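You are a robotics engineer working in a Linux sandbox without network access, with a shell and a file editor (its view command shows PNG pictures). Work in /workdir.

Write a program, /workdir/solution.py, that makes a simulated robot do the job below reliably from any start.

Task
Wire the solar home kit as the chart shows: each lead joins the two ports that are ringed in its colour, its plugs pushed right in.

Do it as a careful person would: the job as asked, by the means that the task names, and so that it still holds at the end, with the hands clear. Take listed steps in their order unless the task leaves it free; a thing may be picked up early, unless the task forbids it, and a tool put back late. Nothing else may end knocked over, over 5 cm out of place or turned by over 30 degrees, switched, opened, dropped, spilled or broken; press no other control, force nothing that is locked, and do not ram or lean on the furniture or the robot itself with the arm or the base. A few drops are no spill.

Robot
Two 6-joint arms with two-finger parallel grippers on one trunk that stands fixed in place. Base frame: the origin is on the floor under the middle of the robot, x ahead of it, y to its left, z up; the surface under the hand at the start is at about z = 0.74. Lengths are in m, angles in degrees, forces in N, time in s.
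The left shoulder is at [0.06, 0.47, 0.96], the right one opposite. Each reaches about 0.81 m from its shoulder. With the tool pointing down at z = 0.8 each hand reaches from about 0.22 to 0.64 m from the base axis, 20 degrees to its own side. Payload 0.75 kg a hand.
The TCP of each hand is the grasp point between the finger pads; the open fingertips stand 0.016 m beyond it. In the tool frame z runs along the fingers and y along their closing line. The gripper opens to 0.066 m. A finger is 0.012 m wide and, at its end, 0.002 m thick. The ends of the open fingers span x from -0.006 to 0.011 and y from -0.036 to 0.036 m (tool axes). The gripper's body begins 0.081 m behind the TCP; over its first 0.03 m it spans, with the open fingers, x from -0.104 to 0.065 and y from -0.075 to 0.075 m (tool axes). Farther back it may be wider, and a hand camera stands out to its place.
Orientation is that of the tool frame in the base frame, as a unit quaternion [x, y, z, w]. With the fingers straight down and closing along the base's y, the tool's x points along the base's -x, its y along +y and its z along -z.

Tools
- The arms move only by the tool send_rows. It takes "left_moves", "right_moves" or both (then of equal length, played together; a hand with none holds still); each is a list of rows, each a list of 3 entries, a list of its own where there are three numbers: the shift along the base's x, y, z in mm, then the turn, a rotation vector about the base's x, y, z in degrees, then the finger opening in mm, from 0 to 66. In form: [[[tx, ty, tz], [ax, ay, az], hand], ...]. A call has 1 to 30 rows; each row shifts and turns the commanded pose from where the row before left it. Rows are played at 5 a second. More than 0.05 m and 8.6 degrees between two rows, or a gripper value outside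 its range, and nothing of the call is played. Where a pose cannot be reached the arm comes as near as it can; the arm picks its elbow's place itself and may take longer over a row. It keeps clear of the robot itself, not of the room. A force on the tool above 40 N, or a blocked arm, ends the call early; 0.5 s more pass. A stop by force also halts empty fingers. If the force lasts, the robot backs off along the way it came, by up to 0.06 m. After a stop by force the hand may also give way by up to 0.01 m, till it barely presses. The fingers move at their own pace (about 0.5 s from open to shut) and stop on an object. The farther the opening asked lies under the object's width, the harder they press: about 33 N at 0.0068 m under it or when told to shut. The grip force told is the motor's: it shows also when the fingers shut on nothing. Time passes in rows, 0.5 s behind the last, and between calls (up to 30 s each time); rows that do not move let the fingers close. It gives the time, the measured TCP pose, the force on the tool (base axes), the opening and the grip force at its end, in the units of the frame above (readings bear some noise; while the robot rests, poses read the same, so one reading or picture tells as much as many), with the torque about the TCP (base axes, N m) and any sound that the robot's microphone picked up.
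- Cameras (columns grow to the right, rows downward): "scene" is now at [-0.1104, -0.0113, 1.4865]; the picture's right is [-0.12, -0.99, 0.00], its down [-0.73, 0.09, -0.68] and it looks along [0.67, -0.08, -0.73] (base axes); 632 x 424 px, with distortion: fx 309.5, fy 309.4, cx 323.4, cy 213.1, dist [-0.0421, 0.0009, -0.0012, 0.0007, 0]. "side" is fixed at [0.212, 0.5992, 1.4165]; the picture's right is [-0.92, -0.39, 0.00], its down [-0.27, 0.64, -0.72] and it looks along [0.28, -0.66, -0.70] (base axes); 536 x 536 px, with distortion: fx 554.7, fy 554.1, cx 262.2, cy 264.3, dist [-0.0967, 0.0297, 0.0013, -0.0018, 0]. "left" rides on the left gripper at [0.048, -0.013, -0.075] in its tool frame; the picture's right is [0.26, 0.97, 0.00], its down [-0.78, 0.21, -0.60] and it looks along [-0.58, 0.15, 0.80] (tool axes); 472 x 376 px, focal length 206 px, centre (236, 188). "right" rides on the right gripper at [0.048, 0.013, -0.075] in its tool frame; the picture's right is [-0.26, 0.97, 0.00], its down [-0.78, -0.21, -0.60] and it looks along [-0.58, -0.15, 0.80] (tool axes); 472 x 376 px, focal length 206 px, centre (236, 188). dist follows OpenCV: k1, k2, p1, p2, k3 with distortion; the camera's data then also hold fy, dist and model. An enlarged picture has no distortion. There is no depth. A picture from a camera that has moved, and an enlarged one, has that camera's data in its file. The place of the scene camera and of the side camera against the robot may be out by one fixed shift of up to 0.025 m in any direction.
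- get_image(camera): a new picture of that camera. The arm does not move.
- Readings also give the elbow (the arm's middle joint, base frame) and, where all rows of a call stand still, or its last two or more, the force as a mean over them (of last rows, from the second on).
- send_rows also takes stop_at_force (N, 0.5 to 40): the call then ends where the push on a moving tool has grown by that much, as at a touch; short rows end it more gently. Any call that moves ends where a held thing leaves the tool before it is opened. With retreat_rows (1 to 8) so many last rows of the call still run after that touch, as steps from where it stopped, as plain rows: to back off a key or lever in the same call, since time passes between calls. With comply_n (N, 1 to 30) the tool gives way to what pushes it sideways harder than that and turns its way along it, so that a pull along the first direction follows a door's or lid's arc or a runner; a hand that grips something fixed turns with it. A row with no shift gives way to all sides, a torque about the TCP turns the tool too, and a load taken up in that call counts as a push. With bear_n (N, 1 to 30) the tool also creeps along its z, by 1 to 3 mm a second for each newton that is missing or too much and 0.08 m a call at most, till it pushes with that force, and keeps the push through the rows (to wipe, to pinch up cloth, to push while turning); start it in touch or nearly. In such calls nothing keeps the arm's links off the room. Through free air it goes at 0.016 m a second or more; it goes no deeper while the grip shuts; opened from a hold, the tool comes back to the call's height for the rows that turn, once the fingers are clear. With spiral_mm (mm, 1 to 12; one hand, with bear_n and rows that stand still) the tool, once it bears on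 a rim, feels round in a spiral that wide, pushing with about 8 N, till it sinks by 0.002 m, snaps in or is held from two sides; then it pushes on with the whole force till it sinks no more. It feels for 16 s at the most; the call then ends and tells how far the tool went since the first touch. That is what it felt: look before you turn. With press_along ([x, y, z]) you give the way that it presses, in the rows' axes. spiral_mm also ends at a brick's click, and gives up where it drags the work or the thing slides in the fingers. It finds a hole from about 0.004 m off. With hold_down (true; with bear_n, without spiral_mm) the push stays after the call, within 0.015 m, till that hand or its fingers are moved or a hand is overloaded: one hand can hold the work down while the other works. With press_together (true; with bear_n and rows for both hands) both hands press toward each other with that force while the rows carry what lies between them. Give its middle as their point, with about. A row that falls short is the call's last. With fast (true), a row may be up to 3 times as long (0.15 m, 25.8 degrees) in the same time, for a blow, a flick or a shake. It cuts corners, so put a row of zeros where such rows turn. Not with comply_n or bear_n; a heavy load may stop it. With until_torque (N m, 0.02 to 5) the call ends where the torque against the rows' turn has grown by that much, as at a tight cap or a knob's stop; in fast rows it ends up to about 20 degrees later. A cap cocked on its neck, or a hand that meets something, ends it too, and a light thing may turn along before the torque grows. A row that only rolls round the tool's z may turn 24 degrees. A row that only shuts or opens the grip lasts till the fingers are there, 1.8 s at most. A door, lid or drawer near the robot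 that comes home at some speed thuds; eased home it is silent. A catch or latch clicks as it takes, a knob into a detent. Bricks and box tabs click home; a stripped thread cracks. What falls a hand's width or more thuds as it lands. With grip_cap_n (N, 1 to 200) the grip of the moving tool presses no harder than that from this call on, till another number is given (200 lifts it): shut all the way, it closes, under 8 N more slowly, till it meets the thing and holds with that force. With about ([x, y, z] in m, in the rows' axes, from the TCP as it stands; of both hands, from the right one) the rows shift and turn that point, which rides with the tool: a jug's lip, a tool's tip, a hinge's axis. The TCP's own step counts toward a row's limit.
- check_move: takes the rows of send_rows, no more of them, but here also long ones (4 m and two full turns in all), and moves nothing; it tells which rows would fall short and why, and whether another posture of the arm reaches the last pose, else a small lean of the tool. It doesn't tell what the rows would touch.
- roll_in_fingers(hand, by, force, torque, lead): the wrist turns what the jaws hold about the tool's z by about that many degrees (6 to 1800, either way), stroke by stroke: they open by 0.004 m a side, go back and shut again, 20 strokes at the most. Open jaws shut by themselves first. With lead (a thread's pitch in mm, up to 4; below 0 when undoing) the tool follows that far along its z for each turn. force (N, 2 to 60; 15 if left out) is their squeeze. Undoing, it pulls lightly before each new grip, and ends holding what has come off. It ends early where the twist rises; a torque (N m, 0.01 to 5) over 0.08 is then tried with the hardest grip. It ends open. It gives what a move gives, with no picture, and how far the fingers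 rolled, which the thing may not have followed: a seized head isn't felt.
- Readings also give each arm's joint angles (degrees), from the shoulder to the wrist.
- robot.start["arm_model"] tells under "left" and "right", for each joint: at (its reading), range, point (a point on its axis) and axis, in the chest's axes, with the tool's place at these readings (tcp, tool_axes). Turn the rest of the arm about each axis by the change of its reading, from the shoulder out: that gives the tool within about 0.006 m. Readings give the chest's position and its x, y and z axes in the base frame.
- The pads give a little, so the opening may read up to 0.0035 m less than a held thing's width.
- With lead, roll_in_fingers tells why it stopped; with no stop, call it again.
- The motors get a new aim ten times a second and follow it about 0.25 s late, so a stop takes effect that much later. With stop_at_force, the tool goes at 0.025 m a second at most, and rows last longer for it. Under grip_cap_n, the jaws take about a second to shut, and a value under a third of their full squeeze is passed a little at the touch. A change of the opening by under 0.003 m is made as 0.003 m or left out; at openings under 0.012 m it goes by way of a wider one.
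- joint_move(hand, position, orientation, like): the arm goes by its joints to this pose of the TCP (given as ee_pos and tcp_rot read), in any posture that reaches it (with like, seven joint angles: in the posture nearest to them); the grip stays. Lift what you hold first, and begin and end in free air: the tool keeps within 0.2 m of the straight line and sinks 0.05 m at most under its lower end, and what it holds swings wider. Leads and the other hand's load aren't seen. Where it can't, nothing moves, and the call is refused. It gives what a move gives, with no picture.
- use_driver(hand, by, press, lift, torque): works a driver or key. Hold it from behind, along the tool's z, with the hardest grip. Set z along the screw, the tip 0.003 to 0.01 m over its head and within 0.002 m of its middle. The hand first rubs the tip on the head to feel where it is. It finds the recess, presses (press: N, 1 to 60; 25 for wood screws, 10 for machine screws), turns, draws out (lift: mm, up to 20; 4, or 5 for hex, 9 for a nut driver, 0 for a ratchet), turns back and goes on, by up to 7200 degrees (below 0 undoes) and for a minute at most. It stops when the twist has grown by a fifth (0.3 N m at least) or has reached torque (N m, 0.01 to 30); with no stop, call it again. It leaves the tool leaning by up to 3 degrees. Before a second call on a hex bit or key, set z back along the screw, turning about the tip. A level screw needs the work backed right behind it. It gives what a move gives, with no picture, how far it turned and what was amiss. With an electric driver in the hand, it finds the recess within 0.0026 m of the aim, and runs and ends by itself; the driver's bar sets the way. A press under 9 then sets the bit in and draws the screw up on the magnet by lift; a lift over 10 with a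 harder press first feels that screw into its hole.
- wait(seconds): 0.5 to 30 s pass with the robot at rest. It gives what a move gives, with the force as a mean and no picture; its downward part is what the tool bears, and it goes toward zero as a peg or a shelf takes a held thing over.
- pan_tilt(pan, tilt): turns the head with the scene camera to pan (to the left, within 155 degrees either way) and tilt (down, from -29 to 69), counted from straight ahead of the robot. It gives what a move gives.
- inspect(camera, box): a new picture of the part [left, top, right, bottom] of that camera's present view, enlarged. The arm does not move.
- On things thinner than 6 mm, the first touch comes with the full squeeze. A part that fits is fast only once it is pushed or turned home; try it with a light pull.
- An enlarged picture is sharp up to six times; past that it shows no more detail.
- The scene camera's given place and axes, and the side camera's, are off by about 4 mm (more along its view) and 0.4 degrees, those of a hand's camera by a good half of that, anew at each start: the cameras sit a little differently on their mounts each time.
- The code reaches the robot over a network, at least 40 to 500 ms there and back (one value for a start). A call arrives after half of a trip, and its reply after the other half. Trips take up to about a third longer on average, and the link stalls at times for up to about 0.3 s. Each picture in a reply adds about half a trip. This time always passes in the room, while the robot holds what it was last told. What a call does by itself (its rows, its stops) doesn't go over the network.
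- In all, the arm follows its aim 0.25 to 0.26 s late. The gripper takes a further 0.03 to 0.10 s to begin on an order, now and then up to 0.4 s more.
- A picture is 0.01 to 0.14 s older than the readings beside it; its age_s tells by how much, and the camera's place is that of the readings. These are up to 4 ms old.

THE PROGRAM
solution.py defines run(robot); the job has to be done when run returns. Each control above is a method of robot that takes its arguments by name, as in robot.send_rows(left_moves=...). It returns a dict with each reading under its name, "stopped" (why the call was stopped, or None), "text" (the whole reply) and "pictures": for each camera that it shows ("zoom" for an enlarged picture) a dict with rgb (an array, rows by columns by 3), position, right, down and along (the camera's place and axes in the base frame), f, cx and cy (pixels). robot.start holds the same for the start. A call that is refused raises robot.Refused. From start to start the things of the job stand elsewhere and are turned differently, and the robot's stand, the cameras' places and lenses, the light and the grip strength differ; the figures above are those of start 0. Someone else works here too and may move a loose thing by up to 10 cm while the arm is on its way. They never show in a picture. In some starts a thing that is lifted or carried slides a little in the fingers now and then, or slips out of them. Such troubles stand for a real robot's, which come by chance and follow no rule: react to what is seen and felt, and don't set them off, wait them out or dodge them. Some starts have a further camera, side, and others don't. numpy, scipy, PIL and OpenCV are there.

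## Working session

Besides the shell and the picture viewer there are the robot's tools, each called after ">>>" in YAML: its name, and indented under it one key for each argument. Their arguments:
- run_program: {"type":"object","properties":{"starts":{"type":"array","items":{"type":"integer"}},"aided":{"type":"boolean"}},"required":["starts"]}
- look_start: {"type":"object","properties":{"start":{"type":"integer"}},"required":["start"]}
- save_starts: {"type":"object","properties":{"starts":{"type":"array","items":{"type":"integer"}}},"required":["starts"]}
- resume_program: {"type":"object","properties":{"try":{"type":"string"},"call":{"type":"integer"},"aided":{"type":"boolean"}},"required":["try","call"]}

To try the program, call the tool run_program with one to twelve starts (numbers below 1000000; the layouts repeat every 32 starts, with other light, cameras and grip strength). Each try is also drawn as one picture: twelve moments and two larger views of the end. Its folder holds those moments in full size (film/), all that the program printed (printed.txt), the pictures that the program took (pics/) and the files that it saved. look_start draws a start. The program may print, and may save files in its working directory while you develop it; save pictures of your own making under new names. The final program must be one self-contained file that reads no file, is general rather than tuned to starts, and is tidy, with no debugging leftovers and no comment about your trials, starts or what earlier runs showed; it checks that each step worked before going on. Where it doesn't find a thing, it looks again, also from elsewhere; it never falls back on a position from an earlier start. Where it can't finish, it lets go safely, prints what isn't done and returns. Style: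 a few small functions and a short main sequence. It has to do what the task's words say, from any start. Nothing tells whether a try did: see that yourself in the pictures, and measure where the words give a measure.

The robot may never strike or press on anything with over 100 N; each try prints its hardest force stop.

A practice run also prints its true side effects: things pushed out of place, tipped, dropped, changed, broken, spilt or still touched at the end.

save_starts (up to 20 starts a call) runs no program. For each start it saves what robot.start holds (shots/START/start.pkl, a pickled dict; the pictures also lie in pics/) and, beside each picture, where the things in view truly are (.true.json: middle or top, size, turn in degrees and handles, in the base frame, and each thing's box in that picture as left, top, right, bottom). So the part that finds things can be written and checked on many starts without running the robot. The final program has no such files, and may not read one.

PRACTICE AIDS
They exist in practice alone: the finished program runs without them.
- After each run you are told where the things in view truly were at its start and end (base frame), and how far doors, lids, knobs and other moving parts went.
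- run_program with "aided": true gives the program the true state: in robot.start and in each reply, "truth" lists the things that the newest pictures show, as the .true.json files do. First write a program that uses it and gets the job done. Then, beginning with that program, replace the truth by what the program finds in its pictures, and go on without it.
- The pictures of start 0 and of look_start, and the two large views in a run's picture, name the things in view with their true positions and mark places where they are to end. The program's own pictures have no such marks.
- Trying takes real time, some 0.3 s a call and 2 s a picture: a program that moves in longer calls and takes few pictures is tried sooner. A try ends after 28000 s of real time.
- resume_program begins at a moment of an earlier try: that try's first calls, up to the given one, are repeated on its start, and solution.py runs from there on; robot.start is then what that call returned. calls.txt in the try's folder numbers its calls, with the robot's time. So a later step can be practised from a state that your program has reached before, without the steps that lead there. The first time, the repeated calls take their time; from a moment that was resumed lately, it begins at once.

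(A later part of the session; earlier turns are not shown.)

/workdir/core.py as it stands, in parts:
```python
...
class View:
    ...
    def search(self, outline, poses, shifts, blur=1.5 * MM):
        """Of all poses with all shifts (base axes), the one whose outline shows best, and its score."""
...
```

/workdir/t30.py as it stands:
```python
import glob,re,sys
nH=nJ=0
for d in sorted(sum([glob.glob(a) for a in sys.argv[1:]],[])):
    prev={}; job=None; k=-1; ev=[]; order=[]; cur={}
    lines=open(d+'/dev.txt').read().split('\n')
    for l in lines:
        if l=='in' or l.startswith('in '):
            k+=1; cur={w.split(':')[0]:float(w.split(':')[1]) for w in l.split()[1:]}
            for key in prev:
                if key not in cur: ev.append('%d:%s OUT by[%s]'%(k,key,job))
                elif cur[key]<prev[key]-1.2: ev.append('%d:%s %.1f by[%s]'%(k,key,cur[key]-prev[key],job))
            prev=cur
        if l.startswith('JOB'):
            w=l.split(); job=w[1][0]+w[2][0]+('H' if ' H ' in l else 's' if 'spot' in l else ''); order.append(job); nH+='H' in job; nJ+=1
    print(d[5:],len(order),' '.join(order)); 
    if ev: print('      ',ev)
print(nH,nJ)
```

```bash
cd /workdir; python3 summ.py runs/035* | sed 's/| plug/p/; s/held/h/' | cut -c1-230; python3 t30.py 'runs/035*'; python3 - <<'E'
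import glob,re,numpy as np
np.set_printoptions(precision=1,suppress=True)
for s in 'lr':
    L=np.array([re.search(r'\[(.*?)\]',l)[1].split() for f in glob.glob('/workdir/runs/035*/dev.txt') for l in open(f) if l.startswith('    lag '+s)],float)
    print(s,len(L)); print(np.percentile(L,[0,1,50,99,100],axis=0))
E
grep -h "relaxed" runs/035*/dev.txt | sort -R | head -8; grep -h slant runs/035*/dev.txt | sort | uniq -c
```

```text
== runs/035_start69
errors [-0.4  0.3  0.3 -1.6 -1.3  1.7  6.7  0.3 -0.1] 1.1568429262629256
errors [ 0.   0.4 -0.3 -0.4  1.  -3.2 17.8  2.5 -0.6] 1.395104346417351
white right 20 8 port -283 0 c2.8 p [1.0, 1.0, 1.0] dn 2 op 0.0153 | piv -0.4 h 0.85 port 0.55 gaps 5 0.2,0.4 | push ['24:9.3!'] STOP stopped in row 2 (right hand): the arm was blocked; the commanded pose is now the mea
white right 30 0 port -66 0 c4.1 p [1.0, 0.99, 1.0] dn 2 op 0.015 | piv 2.0 h 0.7 port 0.4 gaps 8 -0.4,-0.7 | push ['15:9.7!']
blue left 10 -16 pull c4.4 p [1.0, 1.0, 1.0] dn 2 op 0.0121 | piv -0.7 h 0.88 port 0 gaps 0  | push []
blue left 20 0 spot -135 0 c7.4 p [1.0, 1.0, 1.0] dn 2 op 0.0119 | piv 0.6 h 0.87 port 0 gaps 0  | push []
blue right 10 0 port -135 0 c5.6 p [0.98, 0.98, 1.0] dn 2 op 0.0119 | piv -0.5 h 0.82 port 0.54 gaps 5 -0.4,0.3 | push ['12:9.2!']
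blue left 30 0 port 0 0 c2.1 p [0.96, 0.97, 0.95] dn 1 op 0.0121 | piv 6.8 h 0.69 port 0.31 gaps 6 -0.5,0.6 | push ['21:12.1!']
green left 20 0 pull c0.4 p [1.0, 1.0, 0.99] dn 2 op 0.0121 | piv 5.4 h 0.82 port 0 gaps 0  | push []
green left 20 0 spot -213 0 c7.4 p [1.0, 1.0, 1.0] dn 1 op 0.0121 | piv 2.3 h 0.81 port 0 gaps 0  | push []
green right 10 0 port -213 0 c5.0 p [1.0, 1.0, 0.99] dn 1 op 0.0119 | piv -2.1 h 0.79 port 0.5 gaps 6 -0.5,0.4 | push ['18:10.7!']
green right 30 0 port -33 0 c1.8 p [1.0, 1.0, 1.0] dn 1 op 0.0119 | piv 0.6 h 0.78 port 0.36 gaps 8 0.7,0.4 | push ['15:7.8!']
yellow left 20 0 pull c0.4 p [0.98, 1.0, 1.0] dn 1 op 0.0119 | piv 1.5 h 0.83 port 0 gaps 0  | push []
yellow left 20 0 port 66 0 c1.1 p [1.0, 1.0, 1.0] dn 2 op 0.0119 | piv -4.5 h 0.75 port 0.51 gaps 5 -0.1,0. | push ['12:10.1!']
yellow left 20 0 port 274 0 c1.1 p [0.94, 1.0, 1.0] dn 1 op 0.0119 | piv 0.3 h 0.75 port 0.45 gaps 5 -0.1,0.8 | push ['18:9.3!']
red left 20 0 port 154 0 c1.8 p [0.99, 1.0, 1.0] dn 2 op 0.0121 | piv 1.5 h 0.77 port 0.39 gaps 8 0.3,-0.1 | push ['18:9.6!']
red left 30 0 port 33 0 c2.1 p [1.0, 1.0, 1.0] dn 2 op 0.0119 | piv 1.2 h 0.76 port 0.4 gaps 5 -0.2,0.3 | push ['15:8.6!']
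== runs/035_start74
errors [ 0.9  0.6 -0.4 -2.1  1.4 -1.5  4.8 -9.9 -0.8] 1.4479265693992833
errors [ 0.1  0.   0.  -1.2 -0.2  1.4 -3.5 -8.3 -0.1] 1.3313043786407595
white right 20 16 port -283 0 c3.1 p [1.0, 1.0, 0.99] dn 2 op 0.0163 | piv 0 h 0 port 0 gaps 0  | push [] STOP stopped in row 4 (right hand): the held thing left the tool; the commanded pose is no TROUBLE carry stopped in row 4 (r
white right 10 8 port -283 0 c6.1 p [1.0, 1.0, 1.0] dn 1 op 0.016 | piv -3.0 h 0.77 port 0.55 gaps 8 -0.4,-2.2 | push ['21:10.1!']
white right 30 0 port -65 0 c1.9 p [1.0, 1.0, 1.0] dn 1 op 0.015 | piv 0.1 h 0.74 port 0.44 gaps 5 -0.6,0.4 | push ['21:8.7!']
blue left 20 0 pull c0.4 p [0.99, 1.0, 1.0] dn 2 op 0.0119 | piv -0.1 h 0.95 port 0 gaps 0  | push []
blue left 20 0 spot -135 0 c7.4 p [1.0, 1.0, 1.0] dn 1 op 0.0119 | piv 0.3 h 0.94 port 0 gaps 0  | push []
blue right 10 0 port -135 0 c4.0 p [1.0, 0.98, 0.99] dn 1 op 0.0119 | piv -1.6 h 0.86 port 0.46 gaps 5 0.5,0.6 | push ['15:10.2!']
blue left 30 0 port 0 0 c8.6 p [0.93, 0.98, 0.98] dn 2 op 0.0122 | piv -1.7 h 0.81 port 0.41 gaps 5 -0.2,-0.8 | push ['15:11.3!']
green left 10 0 pull c7.5 p [1.0, 1.0, 1.0] dn 1 op 0.0119 | piv 1.2 h 0.92 port 0 gaps 0  | push []
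green left 20 0 spot -213 0 c10.9 p [1.0, 1.0, 0.99] dn 2 op 0.0122 | piv 2.2 h 0.92 port 0 gaps 0  | push []
green right 10 0 port -213 0 c4.0 p [1.0, 0.99, 1.0] dn 2 op 0.0119 | piv -0.6 h 0.74 port 0.53 gaps 5 0.,-0.1 | push ['18:10.8!']
green right 40 0 port -33 0 c15.3 p [0.99, 0.98, 1.0] dn 2 op 0.0122 | piv -0.7 h 0.73 port 0.31 gaps 8 0.,0.1 | push ['15:5.4!']
yellow left 20 0 pull c0.4 p [1.0, 1.0, 1.0] dn 2 op 0.0119 | piv 0.9 h 0.96 port 0 gaps 0  | push []
yellow left 20 0 port 66 0 c1.1 p [1.0, 1.0, 1.0] dn 1 op 0.0119 | piv -0.6 h 0.89 port 0.47 gaps 5 0.1,-0.8 | push ['12:8.9!']
yellow left 20 0 port 274 0 c1.1 p [1.0, 1.0, 1.0] dn 1 op 0.0119 | piv -0.9 h 0.85 port 0.41 gaps 5 -0.7,0.1 | push ['18:11.!']
red left 20 0 port 154 0 c2.1 p [1.0, 1.0, 1.0] dn 1 op 0.0119 | piv -0.1 h 0.89 port 0.45 gaps 5 -0.5,-0.1 | push ['15:10.7!']
red left 30 0 port 33 0 c1.6 p [1.0, 1.0, 1.0] dn 1 op 0.0119 | piv -2.3 h 0.9 port 0.36 gaps 5 -0.4,0. | push ['12:9.4!']
== runs/035_start80
errors [ 0.4  0.7 -0.3 -4.1 -1.3 -1.3  0.1 -0.8 -0.3] 1.06784020994255
errors [ 0.4  1.  -0.9 -3.7 -0.8  2.3  1.   6.7 -1. ] 1.3664058130516064
white right 20 8 port -283 0 c2.5 p [1.0, 1.0, 1.0] dn 2 op 0.0157 | piv 0.2 h 0.81 port 0.5 gaps 5 0.,0.5 | push ['18:9.6!']
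white right 30 0 port -66 0 c7.6 p [0.89, 0.91, 0.91] dn 1 op 0.015 | piv -0.5 h 0.73 port 0.44 gaps 5 0.,-0.5 | push ['27:8.2!']
blue left 20 0 pull c0.4 p [1.0, 0.98, 0.97] dn 1 op 0.0119 | piv 1.5 h 0.85 port 0 gaps 0  | push []
blue left 20 0 spot -135 0 c7.4 p [1.0, 1.0, 1.0] dn 1 op 0.0119 | piv 0.7 h 0.86 port 0 gaps 0  | push []
blue right 10 0 port -135 0 c4.2 p [0.98, 1.0, 1.0] dn 2 op 0.0119 | piv 0.0 h 0.87 port 0.5 gaps 6 0.7,0.2 | push ['18:11.6!']
blue left 30 0 port 0 0 c5.3 p [0.98, 0.99, 0.99] dn 2 op 0.0119 | piv -0.1 h 0.75 port 0.36 gaps 6 0.4,0.5 | push ['18:9.6!']
green left 20 8 pull c5.8 p [0.98, 0.96, 0.98] dn 2 op 0.0119 | piv 0.3 h 0.83 port 0 gaps 0  | push []
green left 20 0 spot -213 0 c7.4 p [1.0, 1.0, 1.0] dn 2 op 0.0119 | piv 0.9 h 0.85 port 0 gaps 0  | push []
green right 20 8 port -213 0 c2.6 p [1.0, 1.0, 1.0] dn 1 op 0.0119 | piv -0.5 h 0.84 port 0.44 gaps 7 -0.3,-0.4 | push ['12:9.7!']
green right 30 0 port -33 0 c1.9 p [1.0, 1.0, 1.0] dn 1 op 0.0119 | piv -0.3 h 0.92 port 0.38 gaps 6 -0.1,0. | push ['15:10.8!']
yellow left 20 0 pull c0.4 p [1.0, 1.0, 1.0] dn 1 op 0.0109 | piv 0.5 h 0.84 port 0 gaps 0  | push []
yellow left 20 0 port 66 0 c1.1 p [1.0, 1.0, 1.0] dn 1 op 0.0109 | piv 0.0 h 0.77 port 0.4 gaps 5 -0.7,-0.2 | push ['15:10.3!']
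yellow left 30 0 port 274 0 c2.9 p [1.0, 1.0, 1.0] dn 1 op 0.0109 | piv -0.1 h 0.79 port 0.34 gaps 7 0.7,-0. | push ['15:10.!']
red left 20 0 port 154 0 c3.2 p [1.0, 1.0, 1.0] dn 2 op 0.0119 | piv 1.0 h 0.76 port 0.41 gaps 5 -0.5,0.3 | push ['15:9.8!']
red left 30 0 port 33 0 c2.0 p [1.0, 1.0, 1.0] dn 2 op 0.0119 | piv 0.0 h 0.75 port 0.4 gaps 5 0.1,-0.1 | push ['27:9.8!']
== runs/035_start84
errors [-0.6 -0.   0.2  2.  -1.   0.2 -2.3 11.2 -0.4] 1.0617341726103513
errors [-0.6  0.4 -0.2 -0.3  0.4  0.1 -2.7 10.1 -0.9] 1.4188928430847043
white right 20 8 port -282 0 c5.8 p [1.0, 1.0, 1.0] dn 2 op 0.0156 | piv -0.1 h 0.85 port 0.53 gaps 5 -0.3,-0.1 | push ['21:12.5!']
white right 20 0 port -65 0 c4.7 p [1.0, 0.99, 1.0] dn 2 op 0.0152 | piv -0.3 h 0.76 port 0.45 gaps 17 -0.4,-0.6 | push ['15:1.8', '30:7.2', '12:1.4'] TROUBLE carry the white plug does not go in
white right 20 0 port -65 0 c3.4 p [0.99, 1.0, 1.0] dn 1 op 0.0152 | piv 0.4 h 0.74 port 0.55 gaps 5 -0.,-0.1 | push ['21:9.9!']
blue left -15 -16 pull c6.0 p [1.0, 1.0, 1.0] dn 1 op 0.0128 | piv -0.1 h 0.98 port 0 gaps 0  | push []
blue right 10 16 port -135 0 c5.3 p [1.0, 1.0, 1.0] dn 1 op 0.0136 | piv -1.3 h 0.86 port 0.56 gaps 5 -0.4,-0.1 | push ['18:11.3!']
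blue right 30 -8 port 0 0 c7.5 p [1.0, 1.0, 1.0] dn 1 op 0.012 | piv -2.4 h 0.83 port 0.4 gaps 5 -0.,0.2 | push ['15:12.1!']
green left 10 0 pull c1.4 p [0.98, 1.0, 1.0] dn 1 op 0.012 | piv 1.8 h 0.88 port 0 gaps 0  | push []
green right 10 16 port -213 0 c10.3 p [1.0, 1.0, 1.0] dn 2 op 0.012 | piv -3.6 h 0.86 port 0.61 gaps 6 -0.4,0.3 | push ['18:11.6!']
green right 20 0 port -33 0 c1.2 p [1.0, 1.0, 1.0] dn 1 op 0.012 | piv -0.5 h 0.84 port 0.41 gaps 5 0.4,0.3 | push ['15:8.1!']
yellow left 10 0 pull c1.4 p [1.0, 1.0, 1.0] dn 2 op 0.012 | piv 0.5 h 0.86 port 0 gaps 0  | push []
yellow left 30 0 port 65 -24 c5.7 p [1.0, 1.0, 1.0] dn 2 op 0.012 | piv 0.0 h 0.85 port 0.38 gaps 11 -0.4,-0.2 | push ['12:0.9', '9:8.5!']
yellow left 20 -16 port 274 0 c4.2 p [1.0, 1.0, 1.0] dn 2 op 0.0124 | piv -2.4 h 0.75 port 0.44 gaps 6 0.1,-0. | push ['18:11.5!']
red left 20 0 port 155 -8 c3.3 p [1.0, 1.0, 1.0] dn 1 op 0.012 | piv 0.2 h 0.82 port 0.42 gaps 6 -0.1,-0. | push ['18:10.2!']
red right 30 -8 port 32 0 c3.1 p [1.0, 1.0, 1.0] dn 2 op 0.0122 | piv 1.2 h 0.76 port 0.35 gaps 6 -0.3,0.2 | push ['9:8.5!']
035_start69 15 wr wr bl bls br bl gl gls gr gr yl yl yl rl rl
035_start74 16 wr wr wr bl bls br bl gl gls gr gr yl yl yl rl rl
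035_start80 15 wr wr bl bls br bl gl gls gr gr yl yl yl rl rl
035_start84 14 wr wr wr bl br br gl gr gr yl yl yl rl rr
0 60
l 543
[[-0.9 -1.7 -3.2 -3.2 -2.4 -2.5]
 [-0.8 -1.6 -2.4 -1.8 -1.9 -2.1]
 [ 0.  -0.9 -0.4  0.  -0.1 -0.1]
 [ 1.7  0.9  1.1  1.6  1.3  2.1]
 [ 2.1  1.   1.6  2.2  1.6  3.3]]
r 409
[[-1.1 -1.9 -3.2 -2.7 -2.  -1.9]
 [-0.6 -1.7 -1.7 -1.3 -1.7 -1.3]
 [ 0.  -1.1 -0.5  0.   0.  -0.1]
 [ 1.4  0.8  1.2  1.3  1.1  1.5]
 [ 2.1  1.1  1.6  1.6  1.6  2.9]]
    relaxed [-4.9, -3.2, 8.1] [-0.5  0.2 -0.7  0.9 -0.3 -1. ] None
    relaxed [-7.6, -7.6, 0.4] [-0.2 -1.1 -0.8  0.  -0.3 -0.4] None
    relaxed [-11.0, 12.2, 5.5] [-0.2 -0.2 -1.3 -0.1 -0.1 -0.5] None
    relaxed [-5.9, -5.7, 2.8] [-0.7 -1.1 -0.8 -0.3 -0.3 -0.1] None
    relaxed [-1.7, -2.0, -0.8] [-0.1 -1.3 -0.3 -0.3 -0.3  0.1] None
    relaxed [-8.4, 11.3, 3.9] [-0.1 -0.3 -1.1 -0.2 -0.  -0.1] None
    relaxed [-11.0, -5.7, 11.8] [-0.5  0.5 -1.1  0.2 -0.1 -0.5] None
    relaxed [2.1, 1.7, -2.4] [ 0.  -1.4 -0.4 -0.3  0.2 -0.1] None
      2     slant -0.03
      1     slant -0.06
      1     slant -0.09
      1     slant -0.18
      1     slant -0.21
      1     slant -0.24
      1     slant -0.33
      1     slant -0.42
    228     slant 0.0
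      2     slant 0.06
      2     slant 0.09
      1     slant 0.15
      2     slant 0.21
      1     slant 0.24
      1     slant 0.33
      1     slant 0.42
```

```bash
cd /workdir && ls && cat build.sh final.sh && wc -l core.py arm.py job.py
```

```text
__pycache__
arm.py
arm_v1.py
build.sh
cal1.py
cal2.py
core.py
core_v1.py
core_v2.py
crop.py
dbg.py
dev.py
devlib.py
dims.py
exp.py
expbase.py
fallback_v2.py
final.sh
heldset.py
id2.pkl
job.py
job_norun.py
job_v1.py
kin.py
layouts.pkl
mont.py
mosaics.pkl
pics
runs
sc.py
sc2.py
shots
solution.py
st.py
start0
summ.py
t0.py
t1.py
t10.py
t11.py
t12.py
t13.py
t14.py
t15.py
t16.py
t17.py
t18.py
t19.py
t2.py
t20.py
t21.py
t22.py
t23.py
t24.py
t25.py
t26.py
t27.py
t28.py
t29.py
t3.py
t30.py
t31.py
t32.py
t33.py
t34.py
t4.py
t5.py
t6.py
t7.py
t8.py
t9.py
v
v1_dev.py
v2
v3
vis.py
#!/bin/bash
cd /workdir
( cat core.py; echo; echo "import sys; sys.path.insert(0,'/workdir')"; echo "from dev import *"; for f in "$@"; do grep -v '^from \(core\|arm\|job\) import' $f; echo; done ) > solution.py
python3 -m py_compile solution.py
#!/bin/bash
cd /workdir
python3 - <<'P'
import re
parts=[]
for f in ('core.py','arm.py','job.py'):
    lines=[l for l in open(f).read().split('\n') if not re.match(r'\s*(log\(|note\(|self\.last =|from (core|arm|job) import)',l)]
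    parts.append('\n'.join(lines).strip('\n'))
open('solution.py','w').write('\n\n\n'.join(parts)+'\n')
P
python3 -m py_compile solution.py && wc -l solution.py && grep -n "log(\|note(\|fmt(" solution.py
  348 core.py
  265 arm.py
  563 job.py
 1176 total
```

```bash
cd /workdir && cat core.py
```

```text
from collections import namedtuple
from itertools import islice, product

import cv2
import numpy as np
from numpy.linalg import inv, norm
from scipy.ndimage import map_coordinates
from scipy.optimize import least_squares
from scipy.spatial.transform import Rotation

MM = 0.001
COLOURS = ("yellow", "red", "blue", "green", "white")
TABLE = 0.74
PORT_Z = TABLE + 30.7 * MM
LYING_Z = TABLE + 6 * MM
PITCH = 33 * MM
RING = (10 * MM, 13.1 * MM)
BODY, PIN, HEIGHT, CORNER = 28 * MM, 10 * MM, 12 * MM, 3 * MM
RELIEF = (4.2 * MM, 2.7 * MM)
TONGUE = np.array([21, 5.5, 2.25]) * MM
ROUND = np.linspace(0, 2 * np.pi, 40, endpoint=False) + 0.05
CELLS = np.moveaxis(np.mgrid[150:700, -600:600, 0:1], 0, -1)[:, :, 0] * MM
# Lines across the way of the cord behind a plug, in the plug's frame.
TAIL = np.array([[(-back, share * (back - 24), 0) for share in np.linspace(-0.7, 0.7, 15)] for back in range(28, 48, 2)]) * MM
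WIDTH = {colour: (16 if colour == "white" else 13) * MM for colour in COLOURS}


# ---------------------------------------------------------------- geometry

def frame(pos=(0, 0, 0), yaw=0, pitch=0, roll=0):
    pose = np.eye(4)
    pose[:3, :3] = Rotation.from_euler("ZYX", [yaw, pitch, roll], degrees=True).as_matrix()
    pose[:3, 3] = pos
    return pose


NOSE = frame((BODY / 2 + PIN, 0, 0))


def screw(motion):
    pose = np.eye(4)
    pose[:3, :3] = cv2.Rodrigues(np.array(motion[3:], float))[0]
    pose[:3, 3] = motion[:3]
    return pose


def unscrew(pose):
    return np.r_[pose[:3, 3], Rotation.from_matrix(pose[:3, :3]).as_rotvec()]


def gap(pose, goal):
    """Shift and turn (base axes) that lead from pose to goal."""
    return np.r_[goal[:3, 3] - pose[:3, 3], Rotation.from_matrix(goal[:3, :3] @ pose[:3, :3].T).as_rotvec()]


def apply(pose, points):
    return points @ pose[:3, :3].T + pose[:3, 3]


def unit(vectors):
    return vectors / norm(vectors, axis=-1, keepdims=True)


def heading(pose):
    return np.degrees(np.arctan2(pose[1, 0], pose[0, 0]))


def level(pose):
    return frame(pose[:3, 3], heading(pose))


def distance(pose, other):
    return norm(pose[:3, 3] - other[:3, 3])


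def raised(pose, height):
    return frame((0, 0, height)) @ pose


# ---------------------------------------------------------------- outlines
# An outline is a list of (colour, points, normals) in the thing's own frame, as seen from an eye.

def edge(eye, start, end, outward, count):
    points = np.linspace(start, end, count)
    normals = unit(np.cross(np.subtract(end, start), points - eye))
    return points, normals * np.sign(normals @ outward)[:, None]


def joined(colour, edges):
    return colour, np.concatenate([e[0] for e in edges]), np.concatenate([e[1] for e in edges])


def plug_outline(colour, on_side=False):
    """The rounded body, less what its strain relief hides, and the strain relief."""
    core = np.array([BODY, HEIGHT, WIDTH[colour]] if on_side else [BODY, WIDTH[colour], HEIGHT]) / 2 - CORNER

    def outline(eye):
        edges = []
        for i, j, k in ((0, 1, 2), (1, 2, 0), (2, 0, 1)):
            for a, b in ((1, 1), (1, -1), (-1, 1), (-1, -1)):
                if (eye[j] * a > core[j]) != (eye[k] * b > core[k]):
                    side = np.eye(3)[j] * a + np.eye(3)[k] * b
                    half = np.eye(3)[i] * core[i]
                    points, normals = edge(eye, side * core - half, side * core + half, side, 24 if i == 0 else 12)
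                    edges.append((points + CORNER * normals, normals))
        first = unit(np.cross([1, 0, 0], eye))
        normals = np.c_[np.cos(ROUND), np.sin(ROUND)] @ [first, np.cross(unit(eye), first)]
        rays = unit(np.sign(normals) * core - eye)
        normals = unit(normals - rays * (rays * normals).sum(1, keepdims=True))
        edges.append((np.sign(normals) * core + CORNER * normals, normals))
        _, points, normals = joined(colour, edges)
        hidden = (normals[:, 0] < -0.4) & (abs(points @ first) < RELIEF[0] + 0.5 * MM)
        edges = [(points[~hidden], normals[~hidden])]
        for side in (first, -first):
            start, end = [[-BODY / 2 - back * MM, 0, 0] + side * np.interp(back, (0, 10), RELIEF) for back in (5, 9)]
            edges.append(edge(eye, start, end, side, 6))
        if colour == "white" and eye[0] < 0 and not on_side:
            edges.append(edge(eye, TONGUE * [1, -1, 1], TONGUE, [1, 0, 0], 12))
        return [joined(colour, edges)]
    return outline


def ring_outline(places):
    """Rings in the plane x = 0; places maps each colour to its y."""
    radial = np.c_[0 * ROUND, np.cos(ROUND), np.sin(ROUND)]

    def outline(eye):
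        parts = []
        for colour, y in places.items():
            edges = []
            for radius, sign in zip(RING, (-1, 1)):
                points = radial * radius + [0, y, 0]
                normals = unit(np.cross(np.cross([1, 0, 0], radial), points - eye))
                edges.append((points, normals * sign * np.sign((normals * radial).sum(1))[:, None]))
            parts.append(joined("flat " + colour, edges))
        return parts
    return outline


def finger_outline(opening):
    def outline(eye):
        edges = []
        for s in (-1, 1):
            rear, front = np.array([[4.85 * MM, s * opening / 2, 0], [-4.85 * MM, s * opening / 2, 0]])
            outer = rear + [0, s * 1.8 * MM, 0]
            edges += [edge(eye, rear, front, [0, -s, 0], 20),
                      edge(eye, outer, outer + np.array([1.9, s * 4.7, -10]) * MM, [1, 0, 0], 20),
                      edge(eye, front, front + np.array([-2, 0, -10]) * MM, [0, -s, 0], 20)]
        return [joined("black", edges)]
    return outline


BOX_PLACES = {colour: (2 - k) * PITCH for k, colour in enumerate(COLOURS)}


# ---------------------------------------------------------------- pictures

def camera_pose(picture):
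    pose = frame(picture["position"])
    pose[:3, :3] = Rotation.from_matrix(np.c_[picture["right"], picture["down"], picture["along"]]).as_matrix()
    return pose


def likeness(rgb, paint):
    """A map that steps up by about one from the background to that paint. Shade counts only for "flat" paints."""
    colour, flat = paint.split()[-1], paint.startswith("flat")
    r, g, b = cv2.GaussianBlur(rgb.astype(np.float32), (0, 0), 0.8).transpose(2, 0, 1)
    top = np.maximum(np.maximum(r, g), b)
    if colour == "white":
        least = np.minimum(np.minimum(r, g), b)
        warmth = np.log((r + 20) / (b + 20)) + np.clip((least - 190) / 150, 0, 0.2)
        return least / 120 if flat else 0.9 * np.log(least + 20) + 3 * np.minimum(warmth - np.median(warmth), 0.1)
    if colour == "black":
        return -np.log(top + 20)
    excess = {"red": lambda: (r - g - 2 * np.maximum(0, g - b)) / 0.55,
              "blue": lambda: (b - (np.maximum(r, g) + r) / 2) / 0.45,
              "green": lambda: (g - np.maximum(r, b)) / 0.4,
              "yellow": lambda: (np.minimum(r, g) - b - 3 * np.maximum(0, 0.78 * r - g)) / 0.55}[colour]()
    return np.maximum(excess / (120 if flat else top + 40), 0)


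class View:
    """An undistorted picture with the pose of its camera."""

    def __init__(self, picture, pose):
        self.rgb, self.f, self.pose = picture["rgb"], picture["f"], pose
        self.centre = np.array([picture["cx"], picture["cy"]]) - 0.5
        self.maps = {}

    def project(self, points):
        seen = apply(inv(self.pose), points)
        return seen[..., :2] / seen[..., 2:] * self.f + self.centre

    def sample(self, colour, points):
        if colour not in self.maps:
            self.maps[colour] = likeness(self.rgb, colour)
        pixels = self.project(points)
        return map_coordinates(self.maps[colour], [pixels[..., 1], pixels[..., 0]], order=1, cval=np.nan)

    def eye(self, pose):
        return apply(inv(pose), self.pose[:3, 3])

    def contrast(self, colour, points, offsets):
        return np.nan_to_num(self.sample(colour, points - offsets) - self.sample(colour, points + offsets))

    def search(self, outline, poses, shifts, blur=1.5 * MM):
        """Of all poses with all shifts (base axes), the one whose outline shows best, and its score."""
        best = (-np.inf, None)
        for pose in poses:
            steps = [self.contrast(colour, apply(pose, points[::2]) + shifts[:, None],
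                                   normals[::2] @ pose[:3, :3].T * blur)
                     for colour, points, normals in outline(self.eye(pose))]
            scores = np.clip(np.concatenate(steps, 1) / 0.4, -1, 1).mean(1)
            if scores.max() > best[0]:
                best = (scores.max(), frame(shifts[scores.argmax()]) @ pose)
        return best[1], best[0]

    def across(self, pose, reach, step):
        """A grid of shifts at right angles to the line of sight."""
        ray = unit(pose[:3, 3] - self.pose[:3, 3])
        first = unit(np.cross(ray, self.pose[:3, 0]))
        return grid(reach, step)[:, :2] @ np.array([first, np.cross(ray, first)])

    def edges(self, part, pose, reach, pixel):
        """How far the picture's edges lie from the outline's points along their normals; NaN where none is."""
        colour, points, normals = part
        steps = np.arange(-reach - pixel, reach + 1.01 * pixel, pixel / 2)
        normals = (normals @ pose[:3, :3].T)[:, None]
        drop = self.contrast(colour, apply(pose, points)[:, None] + normals * steps[:, None],
                             normals * max(1.2 * pixel, 0.25 * MM))
        before, middle, after = drop[:, :-2], drop[:, 1:-1], drop[:, 2:]
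        peaks = (middle >= before) & (middle > after) & (middle > 0.1)
        merit = peaks * np.sqrt(abs(middle)) * (1 - 0.5 * (steps[1:-1] / steps[-1]) ** 2)
        at = np.arange(len(points)), merit.argmax(1)
        fine = pixel / 4 * (after - before)[at] / np.maximum((2 * middle - before - after)[at], 1e-6)
        return np.where(peaks[at], steps[1:-1][at[1]] + fine, np.nan)

    def fit(self, outline, pose, sigma, reaches=(2, 1.5, 1, 0.7, 0.5), prior=None):
        """Draws the outline onto the picture's edges. Gives the pose and the share of the outline that is seen.

        sigma tells how far the pose may lie from the prior: three shifts in mm, three turns in degrees, own axes.
        """
        prior, swell = pose if prior is None else prior, 0
        pixel = norm(self.eye(pose)) / self.f
        firmness = np.diag(np.r_[np.multiply(sigma[:3], MM), np.radians(sigma[3:]), pixel / 4] ** -2)
        for reach in np.multiply(reaches, MM):
            parts = [(colour, points + swell * normals, normals) for colour, points, normals in outline(self.eye(pose))]
            offsets = np.concatenate([self.edges(part, pose, reach, pixel) for part in parts])
            found = np.isfinite(offsets)
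            slopes = np.concatenate([np.c_[n, np.cross(p, n), np.ones(len(p))] for _, p, n in parts])[found]
            pull, motion = firmness @ np.r_[unscrew(inv(pose) @ prior), -swell], np.zeros(7)
            for width in np.array([1, 0.7, 0.5, 0.35, 0.25]) * reach + pixel / 4:
                misses = offsets[found] - slopes @ motion
                weighted = slopes.T / ((1 + (misses / width) ** 2) * (0.3 * MM + pixel / 2)) ** 2
                motion = np.linalg.solve(weighted @ slopes + firmness, weighted @ offsets[found] + pull)
            self.last = (pose, parts, offsets, found, abs(misses) < 0.25 * MM + pixel / 2, swell)
            pose, swell = pose @ screw(motion[:6]), swell + motion[6]
        return pose, np.sum(abs(misses) < 0.25 * MM + pixel / 2) / len(offsets)


def grid(reach, step):
    ticks = np.arange(-round(reach / step), round(reach / step) + 1) * step
    return np.array([(x, y, 0) for x in ticks for y in ticks])


def stitch(tiles):
    """One picture from enlarged pictures of the same camera."""
    f = tiles[0]["f"]
    corners = np.array([(np.array([[0, 0], t["rgb"].shape[1::-1]]) - [t["cx"], t["cy"]]) * f / t["f"] for t in tiles])
    low, high = corners[:, 0].min(0), corners[:, 1].max(0)
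    size = tuple((high - low).astype(int))
    rgb = np.zeros((size[1], size[0], 3), np.uint8)
    for tile, corner in zip(tiles, corners):
        scale = f / tile["f"]
        warp = np.c_[np.eye(2) * scale, corner[0] - low + (scale - 1) / 2]
        cv2.warpAffine(tile["rgb"], warp, size, rgb, borderMode=cv2.BORDER_TRANSPARENT)
    return dict(tiles[0], rgb=rgb, cx=-low[0], cy=-low[1])


def plan_view(view, colour, z):
    """The colour's map on a level plane, one cell to a millimetre, and the cells' places."""
    places = CELLS + [0, 0, z]
    values = view.sample(colour, places).astype(np.float32)
    return np.nan_to_num(values - np.nanmedian(values)), places


def read_plan(values, points):
    return map_coordinates(values, np.moveaxis((points - CELLS[0, 0])[..., :2] / MM, -1, 0), order=0)


def standing_out(values):
    """How far the values rise over those round them."""
    levels = np.clip(100 + 100 * values, 0, 255).astype(np.uint8)
    return cv2.subtract(levels, cv2.medianBlur(levels, 51)).astype(np.float32) / 100


def find_cord(view, colour, allowed):
    """The cells of the plan where that colour shows, less specks."""
    values, places = plan_view(view, colour, LYING_Z)
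    cells = (standing_out(values) > 0.33) & allowed(places)
    _, pieces, sizes, _ = cv2.connectedComponentsWithStats(np.uint8(cells), connectivity=4)
    return cells & (sizes[pieces, cv2.CC_STAT_AREA] > 130)


def summits(values, places, floor, count):
    tops = (values == cv2.dilate(values, np.ones((21, 21)))) & (values > floor)
    return places[tops][np.argsort(-values[tops])[:count]]


def disc(size):
    return cv2.getStructuringElement(cv2.MORPH_ELLIPSE, (size, size))


def find_rings(view, colour):
    values, places = plan_view(view, "flat " + colour, PORT_Z)
    hollows = cv2.GaussianBlur(cv2.morphologyEx(values, cv2.MORPH_BLACKHAT, disc(23)), (0, 0), 4)
    outline, rings = ring_outline({colour: 0}), []
    for place in summits(hollows, places, 0.15, 25):
        pose, score = view.search(outline, [frame(place, yaw) for yaw in range(-60, 61, 15)], grid(4 * MM, MM))
        if score > 0.35:
            pose, seen = view.fit(outline, pose, (5, 5, 0.01, 0.01, 0.01, 15))
            if seen > 0.65 and all(distance(pose, other) > 0.02 for _, other in rings):
                rings.append((seen + score, pose))
    return [pose for _, pose in sorted(rings, key=lambda ring: -ring[0])[:2]]


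def find_plugs(view, colour, allowed):
    """Poses in which plugs of that colour may lie on the table, each with its merit."""
    values, places = plan_view(view, colour, LYING_Z)
    values = standing_out(values)
    blobs = cv2.morphologyEx(values, cv2.MORPH_OPEN, disc(7))
    outline, plugs = plug_outline(colour), []
    for place in summits(cv2.GaussianBlur(blobs, (0, 0), 5) * allowed(places), places, 0.12, 12):
        found, score = view.search(outline, [frame(place, yaw) for yaw in range(0, 360, 10)], grid(6 * MM, 1.5 * MM))
        for turn in (0, 180) if score > 0.4 else ():
            pose, seen = view.fit(outline, found @ frame(yaw=turn), (5, 5, 0.01, 3, 3, 10))
            paint = np.median(read_plan(values, apply(pose, grid(4 * MM, MM) * [2.5, 1, 1])))
            if seen > 0.4 and paint > 0.35:
                cord = np.minimum(read_plan(values, apply(pose, TAIL)).max(1) / paint, 1).mean()
                plugs.append((seen + score + cord, pose))
    return plugs


def find_inserted(view, colour, port):
    """The pose of the plug that sticks in that port, or None."""
    homes = [port @ frame((-BODY / 2, 0, 0), roll=roll) for roll in range(-30, 31, 15)]
    pose, score = view.search(plug_outline(colour), homes, np.arange(-10, 2)[:, None] * MM * port[:3, 0])
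    return view.fit(plug_outline(colour), pose, (5, 1, 0.01, 10, 1, 2))[0] if score > 0.45 else None
```

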